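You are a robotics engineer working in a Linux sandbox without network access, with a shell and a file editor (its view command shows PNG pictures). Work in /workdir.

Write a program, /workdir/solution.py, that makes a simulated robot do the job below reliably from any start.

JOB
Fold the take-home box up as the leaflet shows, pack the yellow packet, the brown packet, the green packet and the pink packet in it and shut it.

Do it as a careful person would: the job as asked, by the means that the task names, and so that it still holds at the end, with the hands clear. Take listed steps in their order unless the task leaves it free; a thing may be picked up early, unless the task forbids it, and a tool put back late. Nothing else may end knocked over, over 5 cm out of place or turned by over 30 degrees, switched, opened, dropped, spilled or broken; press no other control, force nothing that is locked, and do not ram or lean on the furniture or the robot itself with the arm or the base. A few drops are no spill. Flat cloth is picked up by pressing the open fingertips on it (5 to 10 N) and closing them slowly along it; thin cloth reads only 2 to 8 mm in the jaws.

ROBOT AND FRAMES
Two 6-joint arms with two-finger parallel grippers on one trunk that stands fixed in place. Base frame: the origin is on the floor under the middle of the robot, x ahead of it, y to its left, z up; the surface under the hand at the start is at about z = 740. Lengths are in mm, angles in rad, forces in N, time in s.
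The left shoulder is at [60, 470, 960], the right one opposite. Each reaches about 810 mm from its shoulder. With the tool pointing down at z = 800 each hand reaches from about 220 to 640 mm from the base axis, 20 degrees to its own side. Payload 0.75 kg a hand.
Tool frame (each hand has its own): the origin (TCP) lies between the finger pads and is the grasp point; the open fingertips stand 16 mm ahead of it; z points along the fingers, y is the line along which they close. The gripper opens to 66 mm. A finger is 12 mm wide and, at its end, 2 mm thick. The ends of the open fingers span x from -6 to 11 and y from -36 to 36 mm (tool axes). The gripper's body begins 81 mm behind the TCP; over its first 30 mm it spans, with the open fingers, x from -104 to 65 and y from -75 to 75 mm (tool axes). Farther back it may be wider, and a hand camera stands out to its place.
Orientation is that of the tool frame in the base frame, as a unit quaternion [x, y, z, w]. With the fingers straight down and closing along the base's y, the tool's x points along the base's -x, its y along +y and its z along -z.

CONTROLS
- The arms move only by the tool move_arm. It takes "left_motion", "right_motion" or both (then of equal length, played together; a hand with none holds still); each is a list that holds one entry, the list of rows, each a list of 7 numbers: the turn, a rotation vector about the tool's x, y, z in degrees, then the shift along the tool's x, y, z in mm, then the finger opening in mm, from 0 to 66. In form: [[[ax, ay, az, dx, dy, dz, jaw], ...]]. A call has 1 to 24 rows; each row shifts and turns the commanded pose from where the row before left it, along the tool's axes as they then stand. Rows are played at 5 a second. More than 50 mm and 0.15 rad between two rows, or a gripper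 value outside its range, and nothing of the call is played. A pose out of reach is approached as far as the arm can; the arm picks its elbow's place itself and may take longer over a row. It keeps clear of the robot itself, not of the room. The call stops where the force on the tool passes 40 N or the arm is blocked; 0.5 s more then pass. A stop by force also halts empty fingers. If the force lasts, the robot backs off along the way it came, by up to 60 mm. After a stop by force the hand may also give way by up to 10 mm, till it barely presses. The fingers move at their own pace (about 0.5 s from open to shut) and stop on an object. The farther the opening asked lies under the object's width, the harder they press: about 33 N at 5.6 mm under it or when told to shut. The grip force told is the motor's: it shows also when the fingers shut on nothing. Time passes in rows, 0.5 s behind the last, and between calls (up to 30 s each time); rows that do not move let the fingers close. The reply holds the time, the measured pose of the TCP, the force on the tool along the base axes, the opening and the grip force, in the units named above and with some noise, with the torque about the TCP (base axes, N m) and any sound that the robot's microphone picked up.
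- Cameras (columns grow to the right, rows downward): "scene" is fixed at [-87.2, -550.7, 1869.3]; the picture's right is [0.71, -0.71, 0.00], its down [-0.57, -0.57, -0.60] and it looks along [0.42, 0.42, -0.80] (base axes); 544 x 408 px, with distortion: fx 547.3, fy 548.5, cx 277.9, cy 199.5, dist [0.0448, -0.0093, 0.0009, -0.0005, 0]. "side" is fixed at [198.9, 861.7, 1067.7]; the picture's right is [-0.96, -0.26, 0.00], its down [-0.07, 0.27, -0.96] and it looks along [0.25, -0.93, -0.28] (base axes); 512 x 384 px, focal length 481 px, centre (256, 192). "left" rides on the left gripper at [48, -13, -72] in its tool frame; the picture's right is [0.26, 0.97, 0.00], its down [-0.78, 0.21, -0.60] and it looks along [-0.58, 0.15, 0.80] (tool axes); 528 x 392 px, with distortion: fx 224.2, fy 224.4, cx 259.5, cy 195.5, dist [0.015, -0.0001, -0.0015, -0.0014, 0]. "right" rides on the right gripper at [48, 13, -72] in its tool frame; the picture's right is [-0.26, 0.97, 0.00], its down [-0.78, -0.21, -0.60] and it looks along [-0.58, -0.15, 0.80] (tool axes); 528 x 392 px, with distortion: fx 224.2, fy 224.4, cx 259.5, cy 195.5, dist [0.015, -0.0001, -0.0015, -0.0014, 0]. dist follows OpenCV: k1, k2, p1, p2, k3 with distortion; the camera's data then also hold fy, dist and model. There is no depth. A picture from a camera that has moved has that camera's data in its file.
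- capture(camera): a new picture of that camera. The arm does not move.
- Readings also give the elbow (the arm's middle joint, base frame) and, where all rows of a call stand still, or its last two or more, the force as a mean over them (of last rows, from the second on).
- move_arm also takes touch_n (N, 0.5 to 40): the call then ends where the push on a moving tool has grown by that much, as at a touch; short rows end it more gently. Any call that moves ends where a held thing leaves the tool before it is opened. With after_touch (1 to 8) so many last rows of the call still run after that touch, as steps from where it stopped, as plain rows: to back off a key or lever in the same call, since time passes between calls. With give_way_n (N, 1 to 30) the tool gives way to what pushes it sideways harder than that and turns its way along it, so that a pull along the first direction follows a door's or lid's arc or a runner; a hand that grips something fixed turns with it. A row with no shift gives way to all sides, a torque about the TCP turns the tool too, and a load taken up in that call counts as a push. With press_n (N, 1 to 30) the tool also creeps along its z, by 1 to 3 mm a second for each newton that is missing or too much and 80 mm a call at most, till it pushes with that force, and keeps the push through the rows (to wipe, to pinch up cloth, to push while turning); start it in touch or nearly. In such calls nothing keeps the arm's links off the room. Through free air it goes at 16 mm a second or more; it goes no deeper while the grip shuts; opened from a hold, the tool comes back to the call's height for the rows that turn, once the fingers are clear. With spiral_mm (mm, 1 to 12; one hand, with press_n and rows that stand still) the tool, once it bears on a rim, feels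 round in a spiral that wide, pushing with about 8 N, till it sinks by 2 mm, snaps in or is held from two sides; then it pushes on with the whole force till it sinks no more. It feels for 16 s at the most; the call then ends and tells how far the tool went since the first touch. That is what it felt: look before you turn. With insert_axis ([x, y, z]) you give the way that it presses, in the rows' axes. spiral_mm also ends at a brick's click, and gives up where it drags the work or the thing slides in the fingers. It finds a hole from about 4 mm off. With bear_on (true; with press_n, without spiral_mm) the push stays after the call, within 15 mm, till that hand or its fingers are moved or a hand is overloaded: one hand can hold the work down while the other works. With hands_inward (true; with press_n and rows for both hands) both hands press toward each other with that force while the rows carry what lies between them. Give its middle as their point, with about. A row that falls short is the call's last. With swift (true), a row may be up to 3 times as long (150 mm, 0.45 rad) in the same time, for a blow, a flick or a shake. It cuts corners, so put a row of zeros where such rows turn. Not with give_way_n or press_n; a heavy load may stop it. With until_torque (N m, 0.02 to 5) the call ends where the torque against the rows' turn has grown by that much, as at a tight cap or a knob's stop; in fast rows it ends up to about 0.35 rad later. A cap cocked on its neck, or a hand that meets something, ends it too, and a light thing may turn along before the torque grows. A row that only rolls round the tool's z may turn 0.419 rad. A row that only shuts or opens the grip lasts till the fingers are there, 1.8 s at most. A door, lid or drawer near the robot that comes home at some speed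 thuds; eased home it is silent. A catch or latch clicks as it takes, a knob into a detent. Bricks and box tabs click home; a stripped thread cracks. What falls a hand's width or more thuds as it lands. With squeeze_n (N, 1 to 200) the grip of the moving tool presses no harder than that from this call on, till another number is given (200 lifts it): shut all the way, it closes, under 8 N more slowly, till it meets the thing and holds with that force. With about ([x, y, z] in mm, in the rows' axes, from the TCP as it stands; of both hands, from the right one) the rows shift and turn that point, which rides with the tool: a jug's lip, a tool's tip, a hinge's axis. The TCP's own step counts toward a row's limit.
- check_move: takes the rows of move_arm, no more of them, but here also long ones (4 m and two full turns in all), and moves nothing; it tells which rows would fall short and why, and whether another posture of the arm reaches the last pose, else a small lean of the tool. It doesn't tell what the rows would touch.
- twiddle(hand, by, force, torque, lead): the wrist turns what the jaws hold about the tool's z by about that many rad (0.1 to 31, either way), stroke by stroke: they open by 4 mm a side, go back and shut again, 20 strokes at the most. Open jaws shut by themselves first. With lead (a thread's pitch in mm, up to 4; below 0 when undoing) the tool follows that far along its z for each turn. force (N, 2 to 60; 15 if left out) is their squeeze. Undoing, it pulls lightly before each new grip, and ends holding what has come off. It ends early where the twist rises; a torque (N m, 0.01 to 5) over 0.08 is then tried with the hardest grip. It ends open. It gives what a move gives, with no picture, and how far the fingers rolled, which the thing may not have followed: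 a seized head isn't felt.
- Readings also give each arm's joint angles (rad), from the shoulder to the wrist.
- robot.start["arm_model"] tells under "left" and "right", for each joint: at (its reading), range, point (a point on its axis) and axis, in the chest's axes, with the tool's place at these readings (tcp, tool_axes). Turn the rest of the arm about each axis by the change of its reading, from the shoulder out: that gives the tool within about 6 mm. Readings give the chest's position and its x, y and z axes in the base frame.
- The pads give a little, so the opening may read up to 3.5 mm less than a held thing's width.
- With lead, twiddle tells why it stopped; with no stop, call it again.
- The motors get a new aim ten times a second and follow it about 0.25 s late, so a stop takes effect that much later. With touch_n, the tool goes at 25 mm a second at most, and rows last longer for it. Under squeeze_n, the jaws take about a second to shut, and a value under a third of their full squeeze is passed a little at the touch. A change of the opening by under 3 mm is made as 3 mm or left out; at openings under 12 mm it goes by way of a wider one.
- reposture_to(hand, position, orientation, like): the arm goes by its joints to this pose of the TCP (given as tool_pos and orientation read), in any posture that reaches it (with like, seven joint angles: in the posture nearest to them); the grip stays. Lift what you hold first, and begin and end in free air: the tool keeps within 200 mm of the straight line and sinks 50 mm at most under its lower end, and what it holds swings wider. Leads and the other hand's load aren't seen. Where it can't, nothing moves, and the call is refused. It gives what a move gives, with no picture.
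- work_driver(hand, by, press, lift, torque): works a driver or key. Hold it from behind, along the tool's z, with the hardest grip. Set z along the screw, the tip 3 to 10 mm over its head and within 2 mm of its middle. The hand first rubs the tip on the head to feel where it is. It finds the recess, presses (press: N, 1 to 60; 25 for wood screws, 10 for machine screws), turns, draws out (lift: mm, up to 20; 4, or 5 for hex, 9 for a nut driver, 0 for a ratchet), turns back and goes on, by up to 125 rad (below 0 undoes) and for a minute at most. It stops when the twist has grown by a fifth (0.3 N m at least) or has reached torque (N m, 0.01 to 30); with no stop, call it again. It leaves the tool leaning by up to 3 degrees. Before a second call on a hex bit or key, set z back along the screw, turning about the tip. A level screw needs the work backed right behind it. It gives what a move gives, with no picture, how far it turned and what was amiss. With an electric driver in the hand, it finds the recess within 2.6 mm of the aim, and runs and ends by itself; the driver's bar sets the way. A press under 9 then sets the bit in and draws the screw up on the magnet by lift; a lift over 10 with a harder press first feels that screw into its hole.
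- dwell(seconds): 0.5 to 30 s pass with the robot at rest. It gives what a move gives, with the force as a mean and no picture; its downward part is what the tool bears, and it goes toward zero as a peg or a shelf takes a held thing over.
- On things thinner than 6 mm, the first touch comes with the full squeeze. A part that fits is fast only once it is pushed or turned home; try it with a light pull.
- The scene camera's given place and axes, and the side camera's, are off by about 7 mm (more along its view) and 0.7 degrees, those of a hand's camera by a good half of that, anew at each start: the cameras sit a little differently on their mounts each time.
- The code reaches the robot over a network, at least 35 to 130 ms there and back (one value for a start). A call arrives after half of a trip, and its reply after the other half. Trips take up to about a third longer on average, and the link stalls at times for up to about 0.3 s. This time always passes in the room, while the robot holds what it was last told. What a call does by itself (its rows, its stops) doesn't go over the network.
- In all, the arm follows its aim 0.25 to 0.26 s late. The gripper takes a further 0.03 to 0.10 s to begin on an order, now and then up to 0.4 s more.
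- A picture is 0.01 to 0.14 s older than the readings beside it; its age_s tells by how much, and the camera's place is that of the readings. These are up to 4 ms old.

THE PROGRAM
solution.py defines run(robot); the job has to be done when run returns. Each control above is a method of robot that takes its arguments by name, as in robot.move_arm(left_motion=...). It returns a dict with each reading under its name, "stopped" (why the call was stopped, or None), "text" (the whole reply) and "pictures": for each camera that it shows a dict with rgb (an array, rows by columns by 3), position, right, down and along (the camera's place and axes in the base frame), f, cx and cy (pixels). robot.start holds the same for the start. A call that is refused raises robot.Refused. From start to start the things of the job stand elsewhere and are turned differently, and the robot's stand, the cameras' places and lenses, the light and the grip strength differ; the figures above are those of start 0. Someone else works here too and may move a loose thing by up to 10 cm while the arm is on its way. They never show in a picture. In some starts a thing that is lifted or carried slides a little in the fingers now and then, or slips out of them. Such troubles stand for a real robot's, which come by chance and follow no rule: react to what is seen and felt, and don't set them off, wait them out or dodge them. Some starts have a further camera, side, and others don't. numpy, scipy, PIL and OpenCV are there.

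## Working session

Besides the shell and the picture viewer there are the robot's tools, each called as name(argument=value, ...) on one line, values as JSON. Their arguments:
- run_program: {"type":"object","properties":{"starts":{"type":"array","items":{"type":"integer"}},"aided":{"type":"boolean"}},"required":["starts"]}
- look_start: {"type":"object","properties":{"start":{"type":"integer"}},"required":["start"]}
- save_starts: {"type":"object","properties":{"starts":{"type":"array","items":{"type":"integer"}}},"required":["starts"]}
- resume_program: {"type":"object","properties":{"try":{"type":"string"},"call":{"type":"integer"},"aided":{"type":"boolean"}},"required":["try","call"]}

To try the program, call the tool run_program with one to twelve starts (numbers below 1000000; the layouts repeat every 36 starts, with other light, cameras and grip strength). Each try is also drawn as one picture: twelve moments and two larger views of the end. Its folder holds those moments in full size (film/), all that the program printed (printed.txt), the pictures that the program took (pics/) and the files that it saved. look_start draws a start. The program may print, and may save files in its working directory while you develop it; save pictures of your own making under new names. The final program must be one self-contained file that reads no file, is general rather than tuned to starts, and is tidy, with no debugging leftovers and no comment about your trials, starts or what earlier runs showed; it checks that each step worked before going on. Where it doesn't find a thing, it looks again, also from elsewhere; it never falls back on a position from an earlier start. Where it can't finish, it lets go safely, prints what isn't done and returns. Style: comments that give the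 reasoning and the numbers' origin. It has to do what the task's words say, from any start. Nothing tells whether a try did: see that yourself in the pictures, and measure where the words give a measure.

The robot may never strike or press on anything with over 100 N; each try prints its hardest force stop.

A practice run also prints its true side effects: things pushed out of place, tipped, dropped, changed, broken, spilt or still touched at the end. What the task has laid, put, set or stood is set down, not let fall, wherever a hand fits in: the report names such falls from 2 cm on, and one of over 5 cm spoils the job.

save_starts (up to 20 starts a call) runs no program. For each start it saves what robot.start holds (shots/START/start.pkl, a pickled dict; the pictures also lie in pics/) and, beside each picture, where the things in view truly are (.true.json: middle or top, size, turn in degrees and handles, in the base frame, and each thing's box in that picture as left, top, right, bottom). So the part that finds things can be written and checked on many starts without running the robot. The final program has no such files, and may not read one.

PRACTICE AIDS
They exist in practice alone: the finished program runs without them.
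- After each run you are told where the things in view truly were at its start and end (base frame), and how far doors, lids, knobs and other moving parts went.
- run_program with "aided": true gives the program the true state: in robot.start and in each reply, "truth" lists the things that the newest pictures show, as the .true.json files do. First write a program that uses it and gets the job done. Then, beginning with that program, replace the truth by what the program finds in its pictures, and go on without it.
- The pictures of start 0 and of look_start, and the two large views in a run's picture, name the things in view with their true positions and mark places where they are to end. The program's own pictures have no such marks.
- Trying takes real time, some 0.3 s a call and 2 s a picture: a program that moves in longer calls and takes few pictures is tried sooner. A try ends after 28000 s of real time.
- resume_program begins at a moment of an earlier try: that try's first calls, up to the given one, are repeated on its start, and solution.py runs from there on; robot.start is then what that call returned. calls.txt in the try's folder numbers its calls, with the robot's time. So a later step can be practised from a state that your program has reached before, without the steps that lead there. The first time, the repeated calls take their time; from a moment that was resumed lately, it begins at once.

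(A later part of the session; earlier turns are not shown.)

run_program(starts=[144], aided=true)

```text
start 144: the program ran to its end; ended at 1040 s after 588 calls; force stops 0; side effects: none; picture: runs/093_start144/film.png
truly, at the start (base frame, mm): take-home box middle [434.0, 80.0, 741.0], turned -3.0 degrees; packet middle [293.0, -255.0, 752.0], turned -106.0 degrees; take-home box inside top [434.0, 82.0, 743.0], turned -3.0 degrees; packet middle [472.0, -328.0, 752.0], turned 8.0 degrees; packet middle [619.0, -212.0, 752.0], turned -97.0 degrees; packet middle [507.0, -196.0, 752.0], turned -46.0 degrees; take-home box left side middle [321.0, 86.0, 741.0], turned to 0.0 degrees (shut 90.0, open 0.0); take-home box left front ear middle [316.0, -25.0, 741.0], turned to -0.0 degrees (shut 90.0, open 0.0); take-home box inner wall middle [427.0, -77.0, 741.0], turned to 0.0 degrees (shut 90.0, open 0.0); take-home box wall top middle [428.0, -53.0, 741.0], turned to -0.0 degrees (shut 90.0, open 0.0); take-home box left back ear middle [327.0, 193.0, 741.0], turned to 0.0 degrees (shut 90.0, open 0.0); take-home box front wall middle [429.0, -28.0, 741.0], turned to -0.0 degrees (shut 90.0, open 0.0); take-home box back wall middle [439.0, 188.0, 741.0], turned to -0.0 degrees (shut 90.0, open 0.0); take-home box right front ear middle [542.0, -35.0, 741.0], turned to -0.0 degrees (shut 90.0, open 0.0); take-home box left lid wing middle [341.0, 299.0, 741.0], turned to 0.0 degrees (shut 90.0, open 0.0); take-home box right side middle [547.0, 75.0, 741.0], turned to 0.0 degrees (shut 90.0, open 0.0)
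truly, at the end (base frame, mm): take-home box middle [382.0, -74.0, 741.0], turned 1.0 degrees; packet middle [440.0, -70.0, 755.0], turned -89.0 degrees; take-home box inside top [382.0, -73.0, 743.0], turned 1.0 degrees; packet middle [406.0, -72.0, 755.0], turned 91.0 degrees; packet middle [363.0, -71.0, 755.0], turned -88.0 degrees; packet middle [325.0, -70.0, 755.0], turned -89.0 degrees; take-home box wall top middle [384.0, -158.0, 785.0], turned to 81.5 degrees (shut 90.0, open 0.0); take-home box front wall middle [384.0, -161.0, 763.0], turned to 89.4 degrees (shut 90.0, open 0.0); take-home box inner wall middle [384.0, -154.0, 764.0], turned to 97.5 degrees (shut 90.0, open 0.0); take-home box right front ear middle [448.0, -156.0, 763.0], turned to 89.5 degrees (shut 90.0, open 0.0); take-home box lid flap middle [384.0, -150.0, 761.0], turned to 84.5 degrees (shut 90.0, open 0.0); take-home box left front ear middle [319.0, -159.0, 763.0], turned to 89.5 degrees (shut 90.0, open 0.0); take-home box lid middle [382.0, -67.0, 781.0], turned to 95.1 degrees (shut 90.0, open 0.0); take-home box right side middle [474.0, -72.0, 763.0], turned to 89.6 degrees (shut 90.0, open 0.0); take-home box right lid wing middle [467.0, -68.0, 765.0], turned to 96.2 degrees (shut 90.0, open 0.0); take-home box left side middle [291.0, -76.0, 763.0], turned to 89.9 degrees (shut 90.0, open 0.0)
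truly, parts that move: take-home box left side turns from 90 (shut) to 0 (open) degrees: 0 at the start, 0 to 158.6 on the way, 89.9 at the end; take-home box left front ear turns from 90 (shut) to 0 (open) degrees: -0 at the start, -71.6 to 148.7 on the way, 89.5 at the end; take-home box inner wall turns from 90 (shut) to 0 (open) degrees: 0 at the start, 0 to 109.8 on the way, 97.5 at the end; take-home box wall top turns from 90 (shut) to 0 (open) degrees: -0 at the start, -0 to 98.1 on the way, 81.5 at the end; take-home box left back ear turns from 90 (shut) to 0 (open) degrees: 0 at the start, -71.5 to 149.5 on the way, 89.3 at the end; take-home box front wall turns from 90 (shut) to 0 (open) degrees: -0 at the start, -0.1 to 90.6 on the way, 89.4 at the end; take-home box back wall turns from 90 (shut) to 0 (open) degrees: -0 at the start, -1.1 to 90.6 on the way, 87.2 at the end; take-home box right front ear turns from 90 (shut) to 0 (open) degrees: -0 at the start, -78 to 149.4 on the way, 89.5 at the end
The box is folded, packed and shut.
calls 588 t1040 steps 42 last: None | T[382 -74 1] ns=90 nfe=90 nbe=89 fs=90 ffe=90 fbe=89 fw=89 wt=82 iw=98 bw=87 l=95 nwg=92 fwg=96 fl=84
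```

run_program(starts=[145,146,147,148,149,150,151,152,153,154,155,156], aided=true)

```text
start 145: the program ran to its end; ended at 1076 s after 611 calls; force stops 0; side effects: none; picture: runs/094_start145/film.png
truly, at the start (base frame, mm): take-home box middle [487.0, 174.0, 742.0], turned 22.0 degrees; packet middle [403.0, -132.0, 752.0], turned 56.0 degrees; take-home box inside top [487.0, 176.0, 743.0], turned 22.0 degrees; packet middle [477.0, -256.0, 752.0], turned 7.0 degrees; packet middle [603.0, -50.0, 752.0], turned -9.0 degrees; packet middle [642.0, -233.0, 752.0], turned -43.0 degrees; take-home box left side middle [382.0, 132.0, 742.0], turned to -0.0 degrees (shut 90.0, open 0.0); take-home box left back ear middle [343.0, 233.0, 742.0], turned to 0.0 degrees (shut 90.0, open 0.0); take-home box back wall middle [447.0, 275.0, 742.0], turned to -0.1 degrees (shut 90.0, open 0.0); take-home box left front ear middle [423.0, 30.0, 742.0], turned to -0.0 degrees (shut 90.0, open 0.0); take-home box left lid wing middle [312.0, 335.0, 741.0], turned to 0.0 degrees (shut 90.0, open 0.0); take-home box front wall middle [527.0, 73.0, 742.0], turned to -0.0 degrees (shut 90.0, open 0.0); take-home box lid middle [409.0, 371.0, 741.0], turned to 0.1 degrees (shut 90.0, open 0.0); take-home box wall top middle [536.0, 50.0, 742.0], turned to 0.0 degrees (shut 90.0, open 0.0); take-home box right side middle [592.0, 216.0, 742.0], turned to -0.0 degrees (shut 90.0, open 0.0); take-home box inner wall middle [545.0, 28.0, 742.0], turned to 0.0 degrees (shut 90.0, open 0.0)
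truly, at the end (base frame, mm): take-home box middle [382.0, -81.0, 741.0], turned 1.0 degrees; packet middle [439.0, -73.0, 755.0], turned 88.0 degrees; take-home box inside top [382.0, -79.0, 743.0], turned 1.0 degrees; packet middle [406.0, -69.0, 755.0], turned 90.0 degrees; packet middle [372.0, -81.0, 755.0], turned 89.0 degrees; packet middle [327.0, -77.0, 755.0], turned -92.0 degrees; take-home box wall top middle [383.0, -164.0, 785.0], turned to 83.5 degrees (shut 90.0, open 0.0); take-home box front wall middle [383.0, -168.0, 763.0], turned to 89.3 degrees (shut 90.0, open 0.0); take-home box inner wall middle [382.0, -161.0, 764.0], turned to 95.5 degrees (shut 90.0, open 0.0); take-home box right front ear middle [447.0, -164.0, 763.0], turned to 89.5 degrees (shut 90.0, open 0.0); take-home box lid flap middle [382.0, -156.0, 761.0], turned to 84.6 degrees (shut 90.0, open 0.0); take-home box left front ear middle [318.0, -165.0, 763.0], turned to 89.5 degrees (shut 90.0, open 0.0); take-home box lid middle [381.0, -74.0, 781.0], turned to 95.0 degrees (shut 90.0, open 0.0); take-home box right side middle [473.0, -80.0, 763.0], turned to 89.6 degrees (shut 90.0, open 0.0); take-home box right lid wing middle [469.0, -75.0, 765.0], turned to 89.3 degrees (shut 90.0, open 0.0); take-home box left side middle [290.0, -82.0, 763.0], turned to 89.6 degrees (shut 90.0, open 0.0)
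truly, parts that move: take-home box left side turns from 90 (shut) to 0 (open) degrees: -0 at the start, -0.2 to 158.2 on the way, 89.6 at the end; take-home box left back ear turns from 90 (shut) to 0 (open) degrees: 0 at the start, -70.1 to 149.9 on the way, 89.6 at the end; take-home box back wall turns from 90 (shut) to 0 (open) degrees: -0.1 at the start, -0.9 to 90.6 on the way, 87.3 at the end; take-home box left front ear turns from 90 (shut) to 0 (open) degrees: -0 at the start, -70.2 to 149.5 on the way, 89.5 at the end; take-home box left lid wing turns from 90 (shut) to 0 (open) degrees: 0 at the start, -0.9 to 157.4 on the way, 88 at the end; take-home box front wall turns from 90 (shut) to 0 (open) degrees: -0 at the start, -0.1 to 90.7 on the way, 89.3 at the end; take-home box lid turns from 90 (shut) to 0 (open) degrees: 0.1 at the start, -0.2 to 95 on the way, 95 at the end; take-home box wall top turns from 90 (shut) to 0 (open) degrees: 0 at the start, 0 to 98.4 on the way, 83.5 at the end
The box is folded, packed and shut.
calls 611 t1076 steps 43 last: None | T[382 -81 1] ns=90 nfe=90 nbe=90 fs=90 ffe=90 fbe=89 fw=89 wt=84 iw=96 bw=87 l=95 nwg=88 fwg=89 fl=85

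start 146: the program ran to its end; ended at 1142 s after 646 calls; force stops 0; side effects: none; picture: runs/094_start146/film.png
truly, at the start (base frame, mm): take-home box middle [465.0, 201.0, 741.0], turned 9.0 degrees; packet middle [291.0, -172.0, 752.0], turned -93.0 degrees; take-home box inside top [465.0, 203.0, 743.0], turned 9.0 degrees; packet middle [395.0, -141.0, 752.0], turned 58.0 degrees; packet middle [484.0, -114.0, 752.0], turned -85.0 degrees; packet middle [620.0, -207.0, 752.0], turned -23.0 degrees; take-home box left side middle [353.0, 185.0, 741.0], turned to 0.0 degrees (shut 90.0, open 0.0); take-home box left front ear middle [370.0, 75.0, 741.0], turned to -0.0 degrees (shut 90.0, open 0.0); take-home box front wall middle [481.0, 94.0, 741.0], turned to -0.0 degrees (shut 90.0, open 0.0); take-home box left back ear middle [338.0, 291.0, 741.0], turned to 0.0 degrees (shut 90.0, open 0.0); take-home box wall top middle [485.0, 70.0, 741.0], turned to -0.0 degrees (shut 90.0, open 0.0); take-home box inner wall middle [489.0, 46.0, 741.0], turned to 0.0 degrees (shut 90.0, open 0.0); take-home box back wall middle [449.0, 308.0, 741.0], turned to -0.0 degrees (shut 90.0, open 0.0); take-home box right side middle [577.0, 218.0, 741.0], turned to 0.0 degrees (shut 90.0, open 0.0); take-home box right front ear middle [593.0, 109.0, 741.0], turned to -0.0 degrees (shut 90.0, open 0.0); take-home box left lid wing middle [331.0, 398.0, 741.0], turned to 0.0 degrees (shut 90.0, open 0.0)
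truly, at the end (base frame, mm): take-home box middle [394.0, -73.0, 741.0], turned -1.0 degrees; packet middle [453.0, -68.0, 755.0], turned -92.0 degrees; take-home box inside top [394.0, -72.0, 743.0], turned -1.0 degrees; packet middle [417.0, -69.0, 755.0], turned 90.0 degrees; packet middle [378.0, -77.0, 755.0], turned -92.0 degrees; packet middle [336.0, -70.0, 755.0], turned -92.0 degrees; take-home box wall top middle [392.0, -157.0, 785.0], turned to 85.1 degrees (shut 90.0, open 0.0); take-home box front wall middle [392.0, -160.0, 763.0], turned to 89.3 degrees (shut 90.0, open 0.0); take-home box inner wall middle [392.0, -153.0, 764.0], turned to 94.2 degrees (shut 90.0, open 0.0); take-home box right front ear middle [457.0, -158.0, 763.0], turned to 89.5 degrees (shut 90.0, open 0.0); take-home box lid flap middle [392.0, -148.0, 761.0], turned to 84.2 degrees (shut 90.0, open 0.0); take-home box left front ear middle [328.0, -155.0, 763.0], turned to 89.5 degrees (shut 90.0, open 0.0); take-home box lid middle [394.0, -66.0, 781.0], turned to 95.1 degrees (shut 90.0, open 0.0); take-home box right side middle [486.0, -75.0, 763.0], turned to 90.0 degrees (shut 90.0, open 0.0); take-home box right lid wing middle [479.0, -70.0, 765.0], turned to 96.4 degrees (shut 90.0, open 0.0); take-home box left side middle [303.0, -71.0, 763.0], turned to 89.6 degrees (shut 90.0, open 0.0)
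truly, parts that move: take-home box left side turns from 90 (shut) to 0 (open) degrees: 0 at the start, 0 to 159.8 on the way, 89.6 at the end; take-home box left front ear turns from 90 (shut) to 0 (open) degrees: -0 at the start, -75.4 to 149.8 on the way, 89.5 at the end; take-home box front wall turns from 90 (shut) to 0 (open) degrees: -0 at the start, -0.1 to 90.6 on the way, 89.3 at the end; take-home box left back ear turns from 90 (shut) to 0 (open) degrees: 0 at the start, -75.4 to 150.7 on the way, 89.3 at the end; take-home box wall top turns from 90 (shut) to 0 (open) degrees: -0 at the start, -0 to 98.5 on the way, 85.1 at the end; take-home box inner wall turns from 90 (shut) to 0 (open) degrees: 0 at the start, 0 to 110 on the way, 94.2 at the end; take-home box back wall turns from 90 (shut) to 0 (open) degrees: -0 at the start, -0.3 to 90.6 on the way, 87.2 at the end; take-home box right side turns from 90 (shut) to 0 (open) degrees: 0 at the start, 0 to 160.8 on the way, 90 at the end
Trouble when trying to pack the green packet: stopped in row 4 (right hand): the held thing left the tool; the commanded pose is now the measured one
While withdrawing: the green packet is not in the hand
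The box is folded, packed and shut.
calls 646 t1142 steps 46 last: None | T[394 -73 -1] ns=90 nfe=90 nbe=89 fs=90 ffe=90 fbe=89 fw=89 wt=85 iw=94 bw=87 l=95 nwg=92 fwg=96 fl=84

start 147: the program ran to its end; ended at 1115 s after 585 calls; force stops 1, the hardest at 46 N; side effects: take home box lid is still touched; picture: runs/094_start147/film.png
truly, at the start (base frame, mm): take-home box middle [365.0, 58.0, 742.0], turned -2.0 degrees; packet middle [273.0, -216.0, 752.0], turned -79.0 degrees; take-home box inside top [365.0, 60.0, 743.0], turned -2.0 degrees; packet middle [385.0, -184.0, 752.0], turned -80.0 degrees; packet middle [472.0, -220.0, 752.0], turned -82.0 degrees; packet middle [602.0, -143.0, 752.0], turned 8.0 degrees; take-home box left side middle [252.0, 63.0, 742.0], turned to -0.0 degrees (shut 90.0, open 0.0); take-home box left back ear middle [256.0, 170.0, 742.0], turned to 0.0 degrees (shut 90.0, open 0.0); take-home box left front ear middle [248.0, -48.0, 742.0], turned to -0.0 degrees (shut 90.0, open 0.0); take-home box back wall middle [369.0, 166.0, 742.0], turned to -0.1 degrees (shut 90.0, open 0.0); take-home box inner wall middle [359.0, -99.0, 742.0], turned to 0.0 degrees (shut 90.0, open 0.0); take-home box front wall middle [361.0, -50.0, 742.0], turned to -0.0 degrees (shut 90.0, open 0.0); take-home box wall top middle [360.0, -75.0, 742.0], turned to 0.0 degrees (shut 90.0, open 0.0); take-home box right side middle [478.0, 54.0, 742.0], turned to -0.0 degrees (shut 90.0, open 0.0); take-home box left lid wing middle [270.0, 276.0, 741.0], turned to 0.0 degrees (shut 90.0, open 0.0); take-home box right back ear middle [482.0, 161.0, 742.0], turned to 0.0 degrees (shut 90.0, open 0.0)
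truly, at the end (base frame, mm): take-home box middle [385.0, -85.0, 750.0], turned -1.0 degrees; packet middle [252.0, -238.0, 752.0], turned -24.0 degrees; take-home box inside top [385.0, -83.0, 751.0], turned -1.0 degrees; packet middle [412.0, -264.0, 752.0], turned -140.0 degrees; packet middle [506.0, -265.0, 752.0], turned -151.0 degrees; packet middle [602.0, -143.0, 752.0], turned 8.0 degrees; take-home box lid middle [387.0, 126.0, 741.0], turned to 1.5 degrees (shut 90.0, open 0.0); take-home box back wall middle [386.0, 23.0, 742.0], turned to 3.4 degrees (shut 90.0, open 0.0); take-home box right lid wing middle [491.0, 128.0, 742.0], turned to 0.3 degrees (shut 90.0, open 0.0); take-home box left lid wing middle [284.0, 130.0, 742.0], turned to 0.3 degrees (shut 90.0, open 0.0); take-home box lid flap middle [388.0, 225.0, 741.0], turned to 0.0 degrees (shut 90.0, open 0.0); take-home box right back ear middle [453.0, 1.0, 764.0], turned to 84.7 degrees (shut 90.0, open 0.0); take-home box left back ear middle [319.0, 3.0, 764.0], turned to 85.2 degrees (shut 90.0, open 0.0); take-home box right side middle [476.0, -84.0, 772.0], turned to 90.1 degrees (shut 90.0, open 0.0); take-home box left side middle [293.0, -82.0, 772.0], turned to 89.7 degrees (shut 90.0, open 0.0); take-home box inner wall middle [384.0, -162.0, 779.0], turned to 89.0 degrees (shut 90.0, open 0.0)
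truly, parts that move: take-home box left side turns from 90 (shut) to 0 (open) degrees: -0 at the start, -0 to 157.7 on the way, 89.7 at the end; take-home box left back ear turns from 90 (shut) to 0 (open) degrees: 0 at the start, -68.7 to 150.3 on the way, 85.2 at the end; take-home box left front ear turns from 90 (shut) to 0 (open) degrees: -0 at the start, -68.7 to 149.7 on the way, 89.5 at the end; take-home box back wall turns from 90 (shut) to 0 (open) degrees: -0.1 at the start, -0.8 to 90.6 on the way, 3.4 at the end; take-home box inner wall turns from 90 (shut) to 0 (open) degrees: 0 at the start, 0 to 109.5 on the way, 89 at the end; take-home box front wall turns from 90 (shut) to 0 (open) degrees: -0 at the start, -0.1 to 90.7 on the way, 89.3 at the end; take-home box wall top turns from 90 (shut) to 0 (open) degrees: 0 at the start, 0 to 98.5 on the way, 90.2 at the end; take-home box right side turns from 90 (shut) to 0 (open) degrees: -0 at the start, -0 to 160.8 on the way, 90.1 at the end
Trouble when trying to stand the back wall up: stopped in row 3 (right hand): the force on the tool passed its limit at 46 N (the readings are from after the stop); the commanded pose is now the measured one
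too many
STOPPED by hook
calls 585 t1114 steps 37 last: fold the far wing up | T[385 -85 -1]/5 b=5 ns=90 nfe=90 nbe=85 fs=90 ffe=90 fbe=85 fw=89 wt=90 iw=89 bw=-2 l=2

start 148: the program ran to its end; ended at 1014 s after 587 calls; force stops 0; side effects: none; picture: runs/094_start148/film.png
truly, at the start (base frame, mm): take-home box middle [410.0, 18.0, 741.0], turned -13.0 degrees; packet middle [335.0, -197.0, 752.0], turned -43.0 degrees; take-home box inside top [411.0, 20.0, 743.0], turned -13.0 degrees; packet middle [651.0, -268.0, 752.0], turned 81.0 degrees; packet middle [486.0, -258.0, 752.0], turned 91.0 degrees; packet middle [561.0, -261.0, 752.0], turned -85.0 degrees; take-home box left side middle [300.0, 43.0, 741.0], turned to 0.0 degrees (shut 90.0, open 0.0); take-home box left back ear middle [324.0, 148.0, 741.0], turned to 0.0 degrees (shut 90.0, open 0.0); take-home box back wall middle [434.0, 123.0, 741.0], turned to -0.0 degrees (shut 90.0, open 0.0); take-home box left front ear middle [276.0, -65.0, 741.0], turned to -0.0 degrees (shut 90.0, open 0.0); take-home box front wall middle [386.0, -88.0, 741.0], turned to -0.0 degrees (shut 90.0, open 0.0); take-home box wall top middle [381.0, -112.0, 741.0], turned to -0.0 degrees (shut 90.0, open 0.0); take-home box right side middle [521.0, -7.0, 741.0], turned to 0.0 degrees (shut 90.0, open 0.0); take-home box inner wall middle [375.0, -136.0, 741.0], turned to 0.0 degrees (shut 90.0, open 0.0); take-home box right back ear middle [544.0, 98.0, 741.0], turned to 0.0 degrees (shut 90.0, open 0.0); take-home box left lid wing middle [357.0, 250.0, 741.0], turned to 0.0 degrees (shut 90.0, open 0.0)
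truly, at the end (base frame, mm): take-home box middle [390.0, -89.0, 741.0], turned -1.0 degrees; packet middle [456.0, -82.0, 755.0], turned -88.0 degrees; take-home box inside top [390.0, -88.0, 743.0], turned -1.0 degrees; packet middle [414.0, -74.0, 755.0], turned 96.0 degrees; packet middle [376.0, -84.0, 755.0], turned 90.0 degrees; packet middle [335.0, -84.0, 755.0], turned -90.0 degrees; take-home box wall top middle [389.0, -173.0, 785.0], turned to 80.8 degrees (shut 90.0, open 0.0); take-home box front wall middle [389.0, -176.0, 763.0], turned to 89.4 degrees (shut 90.0, open 0.0); take-home box inner wall middle [389.0, -169.0, 764.0], turned to 98.2 degrees (shut 90.0, open 0.0); take-home box right front ear middle [453.0, -174.0, 763.0], turned to 89.5 degrees (shut 90.0, open 0.0); take-home box lid flap middle [389.0, -165.0, 761.0], turned to 84.5 degrees (shut 90.0, open 0.0); take-home box left front ear middle [324.0, -172.0, 763.0], turned to 89.5 degrees (shut 90.0, open 0.0); take-home box lid middle [390.0, -82.0, 781.0], turned to 95.1 degrees (shut 90.0, open 0.0); take-home box right side middle [482.0, -91.0, 763.0], turned to 89.6 degrees (shut 90.0, open 0.0); take-home box right lid wing middle [476.0, -86.0, 765.0], turned to 92.5 degrees (shut 90.0, open 0.0); take-home box left side middle [298.0, -88.0, 763.0], turned to 89.6 degrees (shut 90.0, open 0.0)
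truly, parts that move: take-home box left side turns from 90 (shut) to 0 (open) degrees: 0 at the start, 0 to 158.2 on the way, 89.6 at the end; take-home box left back ear turns from 90 (shut) to 0 (open) degrees: 0 at the start, -70.3 to 151 on the way, 89.3 at the end; take-home box back wall turns from 90 (shut) to 0 (open) degrees: -0 at the start, -0.1 to 90.6 on the way, 87.2 at the end; take-home box left front ear turns from 90 (shut) to 0 (open) degrees: -0 at the start, -70.3 to 149.9 on the way, 89.5 at the end; take-home box front wall turns from 90 (shut) to 0 (open) degrees: -0 at the start, -0 to 90.6 on the way, 89.4 at the end; take-home box wall top turns from 90 (shut) to 0 (open) degrees: -0 at the start, -0 to 98.4 on the way, 80.8 at the end; take-home box right side turns from 90 (shut) to 0 (open) degrees: 0 at the start, 0 to 160.6 on the way, 89.6 at the end; take-home box inner wall turns from 90 (shut) to 0 (open) degrees: 0 at the start, 0 to 109.8 on the way, 98.2 at the end
The box is folded, packed and shut.
calls 587 t1014 steps 41 last: None | T[390 -89 -1] ns=90 nfe=90 nbe=89 fs=90 ffe=90 fbe=89 fw=89 wt=81 iw=98 bw=87 l=95 nwg=90 fwg=92 fl=84

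start 149: the program ran to its end; ended at 1091 s after 597 calls; force stops 0; side effects: none; picture: runs/094_start149/film.png
truly, at the start (base frame, mm): take-home box middle [420.0, 38.0, 741.0], turned -19.0 degrees; packet middle [328.0, -280.0, 752.0], turned -86.0 degrees; take-home box inside top [420.0, 40.0, 743.0], turned -19.0 degrees; packet middle [406.0, -271.0, 752.0], turned -73.0 degrees; packet middle [555.0, -318.0, 752.0], turned 161.0 degrees; packet middle [651.0, -178.0, 752.0], turned 158.0 degrees; take-home box left side middle [313.0, 75.0, 741.0], turned to 0.0 degrees (shut 90.0, open 0.0); take-home box front wall middle [385.0, -64.0, 741.0], turned to -0.0 degrees (shut 90.0, open 0.0); take-home box left front ear middle [277.0, -29.0, 741.0], turned to -0.0 degrees (shut 90.0, open 0.0); take-home box wall top middle [376.0, -88.0, 741.0], turned to -0.0 degrees (shut 90.0, open 0.0); take-home box inner wall middle [369.0, -111.0, 741.0], turned to 0.0 degrees (shut 90.0, open 0.0); take-home box left back ear middle [348.0, 177.0, 741.0], turned to 0.0 degrees (shut 90.0, open 0.0); take-home box back wall middle [455.0, 141.0, 741.0], turned to -0.0 degrees (shut 90.0, open 0.0); take-home box right side middle [527.0, 1.0, 741.0], turned to 0.0 degrees (shut 90.0, open 0.0); take-home box right front ear middle [491.0, -103.0, 741.0], turned to -0.0 degrees (shut 90.0, open 0.0); take-home box right back ear middle [561.0, 103.0, 741.0], turned to 0.0 degrees (shut 90.0, open 0.0)
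truly, at the end (base frame, mm): take-home box middle [400.0, -78.0, 741.0], turned 1.0 degrees; packet middle [458.0, -76.0, 755.0], turned -89.0 degrees; take-home box inside top [400.0, -76.0, 743.0], turned 1.0 degrees; packet middle [420.0, -73.0, 755.0], turned -89.0 degrees; packet middle [386.0, -70.0, 755.0], turned 88.0 degrees; packet middle [345.0, -75.0, 755.0], turned 85.0 degrees; take-home box wall top middle [402.0, -162.0, 785.0], turned to 86.5 degrees (shut 90.0, open 0.0); take-home box front wall middle [402.0, -165.0, 763.0], turned to 89.4 degrees (shut 90.0, open 0.0); take-home box inner wall middle [402.0, -158.0, 764.0], turned to 94.0 degrees (shut 90.0, open 0.0); take-home box lid flap middle [402.0, -154.0, 761.0], turned to 82.7 degrees (shut 90.0, open 0.0); take-home box right front ear middle [466.0, -160.0, 763.0], turned to 89.5 degrees (shut 90.0, open 0.0); take-home box left front ear middle [337.0, -163.0, 763.0], turned to 89.5 degrees (shut 90.0, open 0.0); take-home box lid middle [400.0, -71.0, 781.0], turned to 95.1 degrees (shut 90.0, open 0.0); take-home box right side middle [492.0, -76.0, 763.0], turned to 89.9 degrees (shut 90.0, open 0.0); take-home box right lid wing middle [485.0, -71.0, 765.0], turned to 95.8 degrees (shut 90.0, open 0.0); take-home box left side middle [309.0, -80.0, 763.0], turned to 89.6 degrees (shut 90.0, open 0.0)
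truly, parts that move: take-home box left side turns from 90 (shut) to 0 (open) degrees: 0 at the start, 0 to 158.5 on the way, 89.6 at the end; take-home box front wall turns from 90 (shut) to 0 (open) degrees: -0 at the start, -0.1 to 90.7 on the way, 89.4 at the end; take-home box left front ear turns from 90 (shut) to 0 (open) degrees: -0 at the start, -71.3 to 149.7 on the way, 89.5 at the end; take-home box wall top turns from 90 (shut) to 0 (open) degrees: -0 at the start, -0 to 98 on the way, 86.5 at the end; take-home box inner wall turns from 90 (shut) to 0 (open) degrees: 0 at the start, 0 to 109.7 on the way, 94 at the end; take-home box left back ear turns from 90 (shut) to 0 (open) degrees: 0 at the start, -71.2 to 149.6 on the way, 89.3 at the end; take-home box back wall turns from 90 (shut) to 0 (open) degrees: -0 at the start, -0.2 to 90.6 on the way, 87.2 at the end; take-home box right side turns from 90 (shut) to 0 (open) degrees: 0 at the start, 0 to 160.5 on the way, 89.9 at the end
Trouble when trying to pack the brown packet: stopped in row 4 (right hand): the held thing left the tool; the commanded pose is now the measured one
While withdrawing: the brown packet is not in the hand
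The box is folded, packed and shut.
calls 597 t1091 steps 43 last: None | T[400 -78 1] ns=90 nfe=90 nbe=89 fs=90 ffe=90 fbe=89 fw=89 wt=86 iw=94 bw=87 l=95 nwg=90 fwg=96 fl=83

start 150: the program ran to its end; ended at 1180 s after 677 calls; force stops 0; side effects: none; picture: runs/094_start150/film.png
truly, at the start (base frame, mm): take-home box middle [509.0, 229.0, 742.0], turned 21.0 degrees; packet middle [388.0, -196.0, 752.0], turned -103.0 degrees; take-home box inside top [508.0, 231.0, 743.0], turned 21.0 degrees; packet middle [523.0, -49.0, 752.0], turned 44.0 degrees; packet middle [661.0, -213.0, 752.0], turned 104.0 degrees; packet middle [515.0, -179.0, 752.0], turned -34.0 degrees; take-home box left side middle [403.0, 190.0, 742.0], turned to -0.0 degrees (shut 90.0, open 0.0); take-home box left front ear middle [441.0, 87.0, 742.0], turned to -0.0 degrees (shut 90.0, open 0.0); take-home box left back ear middle [365.0, 291.0, 742.0], turned to 0.0 degrees (shut 90.0, open 0.0); take-home box front wall middle [547.0, 128.0, 742.0], turned to -0.0 degrees (shut 90.0, open 0.0); take-home box wall top middle [555.0, 105.0, 742.0], turned to 0.0 degrees (shut 90.0, open 0.0); take-home box inner wall middle [564.0, 82.0, 742.0], turned to 0.0 degrees (shut 90.0, open 0.0); take-home box back wall middle [471.0, 331.0, 742.0], turned to -0.1 degrees (shut 90.0, open 0.0); take-home box left lid wing middle [337.0, 394.0, 741.0], turned to 0.0 degrees (shut 90.0, open 0.0); take-home box right side middle [615.0, 269.0, 742.0], turned to -0.0 degrees (shut 90.0, open 0.0); take-home box right front ear middle [653.0, 166.0, 742.0], turned to -0.0 degrees (shut 90.0, open 0.0)
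truly, at the end (base frame, mm): take-home box middle [396.0, -81.0, 741.0], turned 2.0 degrees; packet middle [455.0, -77.0, 755.0], turned -89.0 degrees; take-home box inside top [396.0, -80.0, 743.0], turned 2.0 degrees; packet middle [418.0, -73.0, 755.0], turned 92.0 degrees; packet middle [381.0, -80.0, 755.0], turned -89.0 degrees; packet middle [340.0, -81.0, 755.0], turned -88.0 degrees; take-home box wall top middle [399.0, -165.0, 785.0], turned to 83.7 degrees (shut 90.0, open 0.0); take-home box front wall middle [399.0, -168.0, 763.0], turned to 89.4 degrees (shut 90.0, open 0.0); take-home box inner wall middle [399.0, -161.0, 764.0], turned to 95.4 degrees (shut 90.0, open 0.0); take-home box right front ear middle [463.0, -163.0, 763.0], turned to 89.6 degrees (shut 90.0, open 0.0); take-home box lid flap middle [399.0, -156.0, 761.0], turned to 84.4 degrees (shut 90.0, open 0.0); take-home box left front ear middle [334.0, -167.0, 763.0], turned to 89.5 degrees (shut 90.0, open 0.0); take-home box lid middle [396.0, -74.0, 781.0], turned to 95.1 degrees (shut 90.0, open 0.0); take-home box right side middle [487.0, -78.0, 763.0], turned to 90.3 degrees (shut 90.0, open 0.0); take-home box right lid wing middle [483.0, -74.0, 765.0], turned to 91.3 degrees (shut 90.0, open 0.0); take-home box left side middle [305.0, -84.0, 763.0], turned to 89.6 degrees (shut 90.0, open 0.0)
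truly, parts that move: take-home box left side turns from 90 (shut) to 0 (open) degrees: -0 at the start, -0 to 159.4 on the way, 89.6 at the end; take-home box left front ear turns from 90 (shut) to 0 (open) degrees: -0 at the start, -73.9 to 150.3 on the way, 89.5 at the end; take-home box left back ear turns from 90 (shut) to 0 (open) degrees: 0 at the start, -73.9 to 149.6 on the way, 89.3 at the end; take-home box front wall turns from 90 (shut) to 0 (open) degrees: -0 at the start, -0.1 to 90.6 on the way, 89.4 at the end; take-home box wall top turns from 90 (shut) to 0 (open) degrees: 0 at the start, 0 to 98 on the way, 83.7 at the end; take-home box inner wall turns from 90 (shut) to 0 (open) degrees: 0 at the start, 0 to 109.1 on the way, 95.4 at the end; take-home box back wall turns from 90 (shut) to 0 (open) degrees: -0.1 at the start, -0.5 to 90.6 on the way, 87.2 at the end; take-home box left lid wing turns from 90 (shut) to 0 (open) degrees: 0 at the start, 0 to 160.4 on the way, 90.3 at the end
Trouble when trying to move the brown packet aside: stopped in row 3 (right hand): the held thing left the tool; the commanded pose is now the measured one
The box is folded, packed and shut.
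calls 677 t1180 steps 47 last: None | T[396 -81 2] ns=90 nfe=90 nbe=89 fs=90 ffe=90 fbe=89 fw=89 wt=84 iw=95 bw=87 l=95 nwg=90 fwg=91 fl=84

start 151: the program ran to its end; ended at 1102 s after 627 calls; force stops 0; side effects: none; picture: runs/094_start151/film.png
truly, at the start (base frame, mm): take-home box middle [417.0, 167.0, 742.0], turned -12.0 degrees; packet middle [335.0, -136.0, 752.0], turned -76.0 degrees; take-home box inside top [418.0, 169.0, 743.0], turned -12.0 degrees; packet middle [462.0, -148.0, 752.0], turned 65.0 degrees; packet middle [558.0, -37.0, 752.0], turned 87.0 degrees; packet middle [603.0, -202.0, 752.0], turned 3.0 degrees; take-home box left side middle [307.0, 191.0, 742.0], turned to -0.0 degrees (shut 90.0, open 0.0); take-home box back wall middle [440.0, 273.0, 742.0], turned to -0.1 degrees (shut 90.0, open 0.0); take-home box left back ear middle [329.0, 296.0, 742.0], turned to 0.0 degrees (shut 90.0, open 0.0); take-home box front wall middle [395.0, 62.0, 742.0], turned to -0.0 degrees (shut 90.0, open 0.0); take-home box left front ear middle [284.0, 83.0, 742.0], turned to -0.0 degrees (shut 90.0, open 0.0); take-home box wall top middle [390.0, 37.0, 742.0], turned to 0.0 degrees (shut 90.0, open 0.0); take-home box right side middle [528.0, 144.0, 742.0], turned to -0.0 degrees (shut 90.0, open 0.0); take-home box inner wall middle [385.0, 13.0, 742.0], turned to 0.0 degrees (shut 90.0, open 0.0); take-home box right back ear middle [550.0, 250.0, 742.0], turned to 0.0 degrees (shut 90.0, open 0.0); take-home box lid middle [461.0, 374.0, 741.0], turned to 0.1 degrees (shut 90.0, open 0.0)
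truly, at the end (base frame, mm): take-home box middle [395.0, -77.0, 741.0], turned 3.0 degrees; packet middle [453.0, -67.0, 755.0], turned -88.0 degrees; take-home box inside top [395.0, -75.0, 743.0], turned 3.0 degrees; packet middle [417.0, -63.0, 755.0], turned -87.0 degrees; packet middle [385.0, -74.0, 755.0], turned 95.0 degrees; packet middle [344.0, -72.0, 755.0], turned -87.0 degrees; take-home box wall top middle [399.0, -160.0, 785.0], turned to 82.1 degrees (shut 90.0, open 0.0); take-home box front wall middle [399.0, -163.0, 763.0], turned to 89.4 degrees (shut 90.0, open 0.0); take-home box inner wall middle [399.0, -156.0, 764.0], turned to 96.8 degrees (shut 90.0, open 0.0); take-home box lid flap middle [399.0, -152.0, 761.0], turned to 84.5 degrees (shut 90.0, open 0.0); take-home box right front ear middle [464.0, -157.0, 763.0], turned to 89.6 degrees (shut 90.0, open 0.0); take-home box left front ear middle [335.0, -163.0, 763.0], turned to 89.5 degrees (shut 90.0, open 0.0); take-home box lid middle [395.0, -70.0, 781.0], turned to 95.1 degrees (shut 90.0, open 0.0); take-home box right side middle [487.0, -73.0, 763.0], turned to 90.0 degrees (shut 90.0, open 0.0); take-home box right lid wing middle [480.0, -68.0, 765.0], turned to 96.4 degrees (shut 90.0, open 0.0); take-home box left side middle [304.0, -81.0, 763.0], turned to 89.9 degrees (shut 90.0, open 0.0)
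truly, parts that move: take-home box left side turns from 90 (shut) to 0 (open) degrees: -0 at the start, -0 to 158.6 on the way, 89.9 at the end; take-home box back wall turns from 90 (shut) to 0 (open) degrees: -0.1 at the start, -1.1 to 90.6 on the way, 87.2 at the end; take-home box left back ear turns from 90 (shut) to 0 (open) degrees: 0 at the start, -71.7 to 149.7 on the way, 89.3 at the end; take-home box front wall turns from 90 (shut) to 0 (open) degrees: -0 at the start, -0.1 to 90.6 on the way, 89.4 at the end; take-home box left front ear turns from 90 (shut) to 0 (open) degrees: -0 at the start, -71.7 to 149.5 on the way, 89.5 at the end; take-home box wall top turns from 90 (shut) to 0 (open) degrees: 0 at the start, 0 to 98.4 on the way, 82.1 at the end; take-home box right side turns from 90 (shut) to 0 (open) degrees: -0 at the start, -0 to 160.9 on the way, 90 at the end; take-home box inner wall turns from 90 (shut) to 0 (open) degrees: 0 at the start, 0 to 109.9 on the way, 96.8 at the end
Trouble when trying to move the green packet aside: stopped in row 8 (right hand): the held thing left the tool; the commanded pose is now the measured one
The box is folded, packed and shut.
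calls 627 t1102 steps 44 last: None | T[395 -77 3] ns=90 nfe=90 nbe=89 fs=90 ffe=90 fbe=89 fw=89 wt=82 iw=97 bw=87 l=95 nwg=90 fwg=96 fl=84

start 152: the program ran to its end; ended at 1125 s after 655 calls; force stops 1, the hardest at 40 N; side effects: none; picture: runs/094_start152/film.png
truly, at the start (base frame, mm): take-home box middle [418.0, 69.0, 742.0], turned 12.0 degrees; packet middle [299.0, -254.0, 752.0], turned -105.0 degrees; take-home box inside top [418.0, 70.0, 743.0], turned 12.0 degrees; packet middle [386.0, -222.0, 752.0], turned -79.0 degrees; packet middle [566.0, -208.0, 752.0], turned -90.0 degrees; packet middle [484.0, -195.0, 752.0], turned -105.0 degrees; take-home box left side middle [308.0, 45.0, 742.0], turned to -0.0 degrees (shut 90.0, open 0.0); take-home box left front ear middle [331.0, -63.0, 742.0], turned to -0.0 degrees (shut 90.0, open 0.0); take-home box front wall middle [441.0, -37.0, 742.0], turned to -0.0 degrees (shut 90.0, open 0.0); take-home box wall top middle [447.0, -61.0, 742.0], turned to 0.0 degrees (shut 90.0, open 0.0); take-home box left back ear middle [285.0, 150.0, 742.0], turned to 0.0 degrees (shut 90.0, open 0.0); take-home box back wall middle [396.0, 175.0, 742.0], turned to -0.1 degrees (shut 90.0, open 0.0); take-home box inner wall middle [452.0, -85.0, 742.0], turned to 0.0 degrees (shut 90.0, open 0.0); take-home box right side middle [529.0, 93.0, 742.0], turned to -0.0 degrees (shut 90.0, open 0.0); take-home box right front ear middle [552.0, -15.0, 742.0], turned to -0.0 degrees (shut 90.0, open 0.0); take-home box right back ear middle [506.0, 198.0, 742.0], turned to 0.0 degrees (shut 90.0, open 0.0)
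truly, at the end (base frame, mm): take-home box middle [380.0, -85.0, 741.0], turned -1.0 degrees; packet middle [438.0, -87.0, 755.0], turned -91.0 degrees; take-home box inside top [380.0, -84.0, 743.0], turned -1.0 degrees; packet middle [401.0, -91.0, 755.0], turned -90.0 degrees; packet middle [363.0, -78.0, 755.0], turned -90.0 degrees; packet middle [321.0, -80.0, 755.0], turned -90.0 degrees; take-home box wall top middle [379.0, -169.0, 785.0], turned to 85.0 degrees (shut 90.0, open 0.0); take-home box front wall middle [378.0, -172.0, 763.0], turned to 89.3 degrees (shut 90.0, open 0.0); take-home box right front ear middle [443.0, -170.0, 763.0], turned to 89.5 degrees (shut 90.0, open 0.0); take-home box inner wall middle [379.0, -165.0, 764.0], turned to 94.1 degrees (shut 90.0, open 0.0); take-home box lid flap middle [379.0, -161.0, 761.0], turned to 84.6 degrees (shut 90.0, open 0.0); take-home box left front ear middle [314.0, -168.0, 763.0], turned to 89.5 degrees (shut 90.0, open 0.0); take-home box lid middle [380.0, -78.0, 781.0], turned to 95.0 degrees (shut 90.0, open 0.0); take-home box right side middle [471.0, -87.0, 763.0], turned to 89.6 degrees (shut 90.0, open 0.0); take-home box right lid wing middle [465.0, -82.0, 765.0], turned to 96.9 degrees (shut 90.0, open 0.0); take-home box left side middle [288.0, -84.0, 763.0], turned to 89.6 degrees (shut 90.0, open 0.0)
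truly, parts that move: take-home box left side turns from 90 (shut) to 0 (open) degrees: -0 at the start, -0 to 158.9 on the way, 89.6 at the end; take-home box left front ear turns from 90 (shut) to 0 (open) degrees: -0 at the start, -72.7 to 149.7 on the way, 89.5 at the end; take-home box front wall turns from 90 (shut) to 0 (open) degrees: -0 at the start, -0.1 to 90.6 on the way, 89.3 at the end; take-home box wall top turns from 90 (shut) to 0 (open) degrees: 0 at the start, 0 to 98.2 on the way, 85 at the end; take-home box left back ear turns from 90 (shut) to 0 (open) degrees: 0 at the start, -72.6 to 150.9 on the way, 89.4 at the end; take-home box back wall turns from 90 (shut) to 0 (open) degrees: -0.1 at the start, -1.2 to 90.6 on the way, 87.3 at the end; take-home box inner wall turns from 90 (shut) to 0 (open) degrees: 0 at the start, 0 to 110.7 on the way, 94.1 at the end; take-home box right side turns from 90 (shut) to 0 (open) degrees: -0 at the start, -0 to 161.1 on the way, 89.6 at the end
Trouble when trying to find the things: the right hand's camera didn't see the flat box well
Trouble when trying to find the things: the right hand's camera didn't see the flat box well
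Trouble when trying to find the things: the right hand's camera didn't see the flat box well
Trouble when trying to fold the far back ear in: stopped in row 1 (right hand): the force on the tool passed its limit at 40 N (the readings are from after the stop); the commanded pose is now the measured one
The box is folded, packed and shut.
calls 655 t1125 steps 44 last: None | T[380 -85 -1] ns=90 nfe=90 nbe=89 fs=90 ffe=90 fbe=89 fw=89 wt=85 iw=94 bw=87 l=95 nwg=91 fwg=97 fl=85

start 153: the program ran to its end; ended at 1116 s after 636 calls; force stops 1, the hardest at 40 N; side effects: none; picture: runs/094_start153/film.png
truly, at the start (base frame, mm): take-home box middle [375.0, 64.0, 741.0], turned 9.0 degrees; packet middle [311.0, -146.0, 754.0], turned -93.0 degrees; take-home box inside top [374.0, 65.0, 743.0], turned 9.0 degrees; packet middle [568.0, -8.0, 752.0], turned -79.0 degrees; packet middle [409.0, -227.0, 752.0], turned -79.0 degrees; packet middle [551.0, -269.0, 752.0], turned -17.0 degrees; take-home box left side middle [263.0, 45.0, 741.0], turned to 0.0 degrees (shut 90.0, open 0.0); take-home box left front ear middle [281.0, -64.0, 741.0], turned to -0.0 degrees (shut 90.0, open 0.0); take-home box left back ear middle [246.0, 151.0, 741.0], turned to 0.0 degrees (shut 90.0, open 0.0); take-home box front wall middle [392.0, -43.0, 741.0], turned to -0.0 degrees (shut 90.0, open 0.0); take-home box back wall middle [357.0, 170.0, 741.0], turned to 0.0 degrees (shut 90.0, open 0.0); take-home box wall top middle [396.0, -68.0, 741.0], turned to 0.0 degrees (shut 90.0, open 0.0); take-home box inner wall middle [400.0, -92.0, 741.0], turned to 0.0 degrees (shut 90.0, open 0.0); take-home box right side middle [486.0, 82.0,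 741.0], turned to -0.0 degrees (shut 90.0, open 0.0); take-home box left lid wing middle [238.0, 258.0, 741.0], turned to 0.0 degrees (shut 90.0, open 0.0); take-home box right front ear middle [504.0, -27.0, 741.0], turned to -0.0 degrees (shut 90.0, open 0.0)
truly, at the end (base frame, mm): take-home box middle [390.0, -80.0, 741.0], turned 1.0 degrees; packet middle [452.0, -71.0, 755.0], turned -90.0 degrees; take-home box inside top [390.0, -78.0, 743.0], turned 1.0 degrees; packet middle [412.0, -72.0, 755.0], turned -89.0 degrees; packet middle [372.0, -76.0, 755.0], turned -90.0 degrees; packet middle [332.0, -77.0, 755.0], turned -89.0 degrees; take-home box wall top middle [392.0, -164.0, 785.0], turned to 86.5 degrees (shut 90.0, open 0.0); take-home box front wall middle [392.0, -167.0, 763.0], turned to 89.3 degrees (shut 90.0, open 0.0); take-home box inner wall middle [392.0, -160.0, 764.0], turned to 92.6 degrees (shut 90.0, open 0.0); take-home box right front ear middle [456.0, -162.0, 763.0], turned to 89.5 degrees (shut 90.0, open 0.0); take-home box lid flap middle [392.0, -155.0, 761.0], turned to 84.5 degrees (shut 90.0, open 0.0); take-home box left front ear middle [328.0, -165.0, 763.0], turned to 89.5 degrees (shut 90.0, open 0.0); take-home box lid middle [390.0, -73.0, 781.0], turned to 95.1 degrees (shut 90.0, open 0.0); take-home box right side middle [482.0, -78.0, 763.0], turned to 90.1 degrees (shut 90.0, open 0.0); take-home box right lid wing middle [476.0, -73.0, 765.0], turned to 93.6 degrees (shut 90.0, open 0.0); take-home box left side middle [299.0, -82.0, 763.0], turned to 89.6 degrees (shut 90.0, open 0.0)
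truly, parts that move: take-home box left side turns from 90 (shut) to 0 (open) degrees: 0 at the start, 0 to 157.9 on the way, 89.6 at the end; take-home box left front ear turns from 90 (shut) to 0 (open) degrees: -0 at the start, -69.2 to 149.5 on the way, 89.5 at the end; take-home box left back ear turns from 90 (shut) to 0 (open) degrees: 0 at the start, -69.2 to 150.3 on the way, 89.5 at the end; take-home box front wall turns from 90 (shut) to 0 (open) degrees: -0 at the start, -0 to 90.6 on the way, 89.3 at the end; take-home box back wall turns from 90 (shut) to 0 (open) degrees: 0 at the start, -0.2 to 90.6 on the way, 87.2 at the end; take-home box wall top turns from 90 (shut) to 0 (open) degrees: 0 at the start, 0 to 98.4 on the way, 86.5 at the end; take-home box inner wall turns from 90 (shut) to 0 (open) degrees: 0 at the start, 0 to 109.5 on the way, 92.6 at the end; take-home box right side turns from 90 (shut) to 0 (open) degrees: -0 at the start, -0 to 160.8 on the way, 90.1 at the end
Trouble when trying to fold the near front ear in: stopped in row 3 (left hand): the force on the tool passed its limit at 40 N (the readings are from after the stop); the commanded pose is now the measured one
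The box is folded, packed and shut.
calls 636 t1116 steps 44 last: None | T[390 -80 1] ns=90 nfe=90 nbe=90 fs=90 ffe=90 fbe=89 fw=89 wt=86 iw=93 bw=87 l=95 nwg=89 fwg=94 fl=84

start 154: the program ran to its end; ended at 1145 s after 657 calls; force stops 0; side effects: none; picture: runs/094_start154/film.png
truly, at the start (base frame, mm): take-home box middle [476.0, 151.0, 741.0], turned 2.0 degrees; packet middle [381.0, -138.0, 752.0], turned -49.0 degrees; take-home box inside top [476.0, 152.0, 743.0], turned 2.0 degrees; packet middle [709.0, -204.0, 752.0], turned -95.0 degrees; packet middle [573.0, -124.0, 752.0], turned -12.0 degrees; packet middle [599.0, -241.0, 752.0], turned 79.0 degrees; take-home box left front ear middle [368.0, 36.0, 741.0], turned to -0.0 degrees (shut 90.0, open 0.0); take-home box left side middle [363.0, 146.0, 741.0], turned to 0.0 degrees (shut 90.0, open 0.0); take-home box left back ear middle [358.0, 253.0, 741.0], turned to 0.0 degrees (shut 90.0, open 0.0); take-home box front wall middle [480.0, 42.0, 741.0], turned to -0.0 degrees (shut 90.0, open 0.0); take-home box wall top middle [481.0, 18.0, 741.0], turned to -0.0 degrees (shut 90.0, open 0.0); take-home box inner wall middle [482.0, -7.0, 741.0], turned to 0.0 degrees (shut 90.0, open 0.0); take-home box back wall middle [471.0, 259.0, 741.0], turned to -0.0 degrees (shut 90.0, open 0.0); take-home box left lid wing middle [363.0, 360.0, 741.0], turned to 0.0 degrees (shut 90.0, open 0.0)
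truly, at the end (base frame, mm): take-home box middle [387.0, -87.0, 741.0], turned -1.0 degrees; packet middle [447.0, -85.0, 755.0], turned 88.0 degrees; take-home box inside top [387.0, -85.0, 743.0], turned -1.0 degrees; packet middle [410.0, -74.0, 755.0], turned 89.0 degrees; packet middle [372.0, -88.0, 755.0], turned -82.0 degrees; packet middle [330.0, -80.0, 755.0], turned 88.0 degrees; take-home box wall top middle [385.0, -170.0, 785.0], turned to 83.2 degrees (shut 90.0, open 0.0); take-home box front wall middle [385.0, -173.0, 763.0], turned to 89.4 degrees (shut 90.0, open 0.0); take-home box inner wall middle [385.0, -166.0, 764.0], turned to 95.9 degrees (shut 90.0, open 0.0); take-home box right front ear middle [449.0, -171.0, 763.0], turned to 89.5 degrees (shut 90.0, open 0.0); take-home box lid flap middle [385.0, -162.0, 761.0], turned to 84.3 degrees (shut 90.0, open 0.0); take-home box left front ear middle [320.0, -169.0, 763.0], turned to 89.5 degrees (shut 90.0, open 0.0); take-home box lid middle [387.0, -80.0, 781.0], turned to 95.1 degrees (shut 90.0, open 0.0); take-home box right side middle [478.0, -88.0, 763.0], turned to 89.9 degrees (shut 90.0, open 0.0); take-home box right lid wing middle [474.0, -83.0, 765.0], turned to 89.7 degrees (shut 90.0, open 0.0); take-home box left side middle [295.0, -85.0, 763.0], turned to 89.6 degrees (shut 90.0, open 0.0)
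truly, parts that move: take-home box left front ear turns from 90 (shut) to 0 (open) degrees: -0 at the start, -69.7 to 149.7 on the way, 89.5 at the end; take-home box left side turns from 90 (shut) to 0 (open) degrees: 0 at the start, -0.3 to 158 on the way, 89.6 at the end; take-home box left back ear turns from 90 (shut) to 0 (open) degrees: 0 at the start, -69.7 to 151 on the way, 89.3 at the end; take-home box front wall turns from 90 (shut) to 0 (open) degrees: -0 at the start, -0.1 to 90.6 on the way, 89.4 at the end; take-home box wall top turns from 90 (shut) to 0 (open) degrees: -0 at the start, -0 to 98.1 on the way, 83.2 at the end; take-home box inner wall turns from 90 (shut) to 0 (open) degrees: 0 at the start, 0 to 109.4 on the way, 95.9 at the end; take-home box back wall turns from 90 (shut) to 0 (open) degrees: -0 at the start, -0.6 to 90.6 on the way, 87.2 at the end; take-home box left lid wing turns from 90 (shut) to 0 (open) degrees: 0 at the start, -3 to 159.6 on the way, 90.1 at the end
Trouble when trying to pack the brown packet: stopped in row 4 (right hand): the held thing left the tool; the commanded pose is now the measured one
The box is folded, packed and shut.
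calls 657 t1145 steps 47 last: None | T[387 -87 -1] ns=90 nfe=90 nbe=89 fs=90 ffe=90 fbe=89 fw=89 wt=83 iw=96 bw=87 l=95 nwg=90 fwg=90 fl=84

start 155: the program ran to its end; ended at 793 s after 414 calls; force stops 0; side effects: take home box is still touched; picture: runs/094_start155/film.png
truly, at the start (base frame, mm): take-home box middle [337.0, 132.0, 742.0], turned 1.0 degrees; packet middle [299.0, -215.0, 752.0], turned -88.0 degrees; take-home box inside top [337.0, 134.0, 743.0], turned 1.0 degrees; packet middle [625.0, -150.0, 752.0], turned 16.0 degrees; packet middle [467.0, -195.0, 752.0], turned -82.0 degrees; packet middle [620.0, -302.0, 752.0], turned 168.0 degrees; take-home box front wall middle [338.0, 24.0, 742.0], turned to -0.0 degrees (shut 90.0, open 0.0); take-home box wall top middle [339.0, -1.0, 742.0], turned to 0.0 degrees (shut 90.0, open 0.0); take-home box inner wall middle [339.0, -26.0, 742.0], turned to 0.0 degrees (shut 90.0, open 0.0); take-home box right front ear middle [451.0, 23.0, 742.0], turned to -0.0 degrees (shut 90.0, open 0.0); take-home box right side middle [450.0, 134.0, 742.0], turned to -0.0 degrees (shut 90.0, open 0.0); take-home box left front ear middle [226.0, 20.0, 742.0], turned to -0.0 degrees (shut 90.0, open 0.0); take-home box left side middle [224.0, 130.0, 742.0], turned to -0.0 degrees (shut 90.0, open 0.0); take-home box back wall middle [335.0, 240.0, 742.0], turned to -0.1 degrees (shut 90.0, open 0.0); take-home box right back ear middle [448.0, 241.0, 742.0], turned to 0.0 degrees (shut 90.0, open 0.0); take-home box left back ear middle [222.0, 238.0, 742.0], turned to 0.0 degrees (shut 90.0, open 0.0)
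truly, at the end (base frame, mm): take-home box middle [387.0, -75.0, 741.0], turned 1.0 degrees; packet middle [241.0, -252.0, 752.0], turned -91.0 degrees; take-home box inside top [387.0, -74.0, 743.0], turned 1.0 degrees; packet middle [625.0, -150.0, 752.0], turned 16.0 degrees; packet middle [466.0, -216.0, 752.0], turned -165.0 degrees; packet middle [620.0, -302.0, 752.0], turned 168.0 degrees; take-home box inner wall middle [388.0, -155.0, 763.0], turned to 89.6 degrees (shut 90.0, open 0.0); take-home box right side middle [478.0, -74.0, 763.0], turned to 90.2 degrees (shut 90.0, open 0.0); take-home box left side middle [295.0, -76.0, 763.0], turned to 89.8 degrees (shut 90.0, open 0.0); take-home box back wall middle [386.0, 33.0, 741.0], turned to 0.1 degrees (shut 90.0, open 0.0); take-home box left back ear middle [319.0, 9.0, 763.0], turned to 85.8 degrees (shut 90.0, open 0.0); take-home box front wall middle [388.0, -162.0, 763.0], turned to 89.3 degrees (shut 90.0, open 0.0); take-home box right back ear middle [453.0, 11.0, 763.0], turned to 84.9 degrees (shut 90.0, open 0.0); take-home box wall top middle [388.0, -159.0, 785.0], turned to 89.5 degrees (shut 90.0, open 0.0); take-home box right front ear middle [452.0, -158.0, 763.0], turned to 89.5 degrees (shut 90.0, open 0.0); take-home box left front ear middle [323.0, -159.0, 763.0], turned to 89.5 degrees (shut 90.0, open 0.0)
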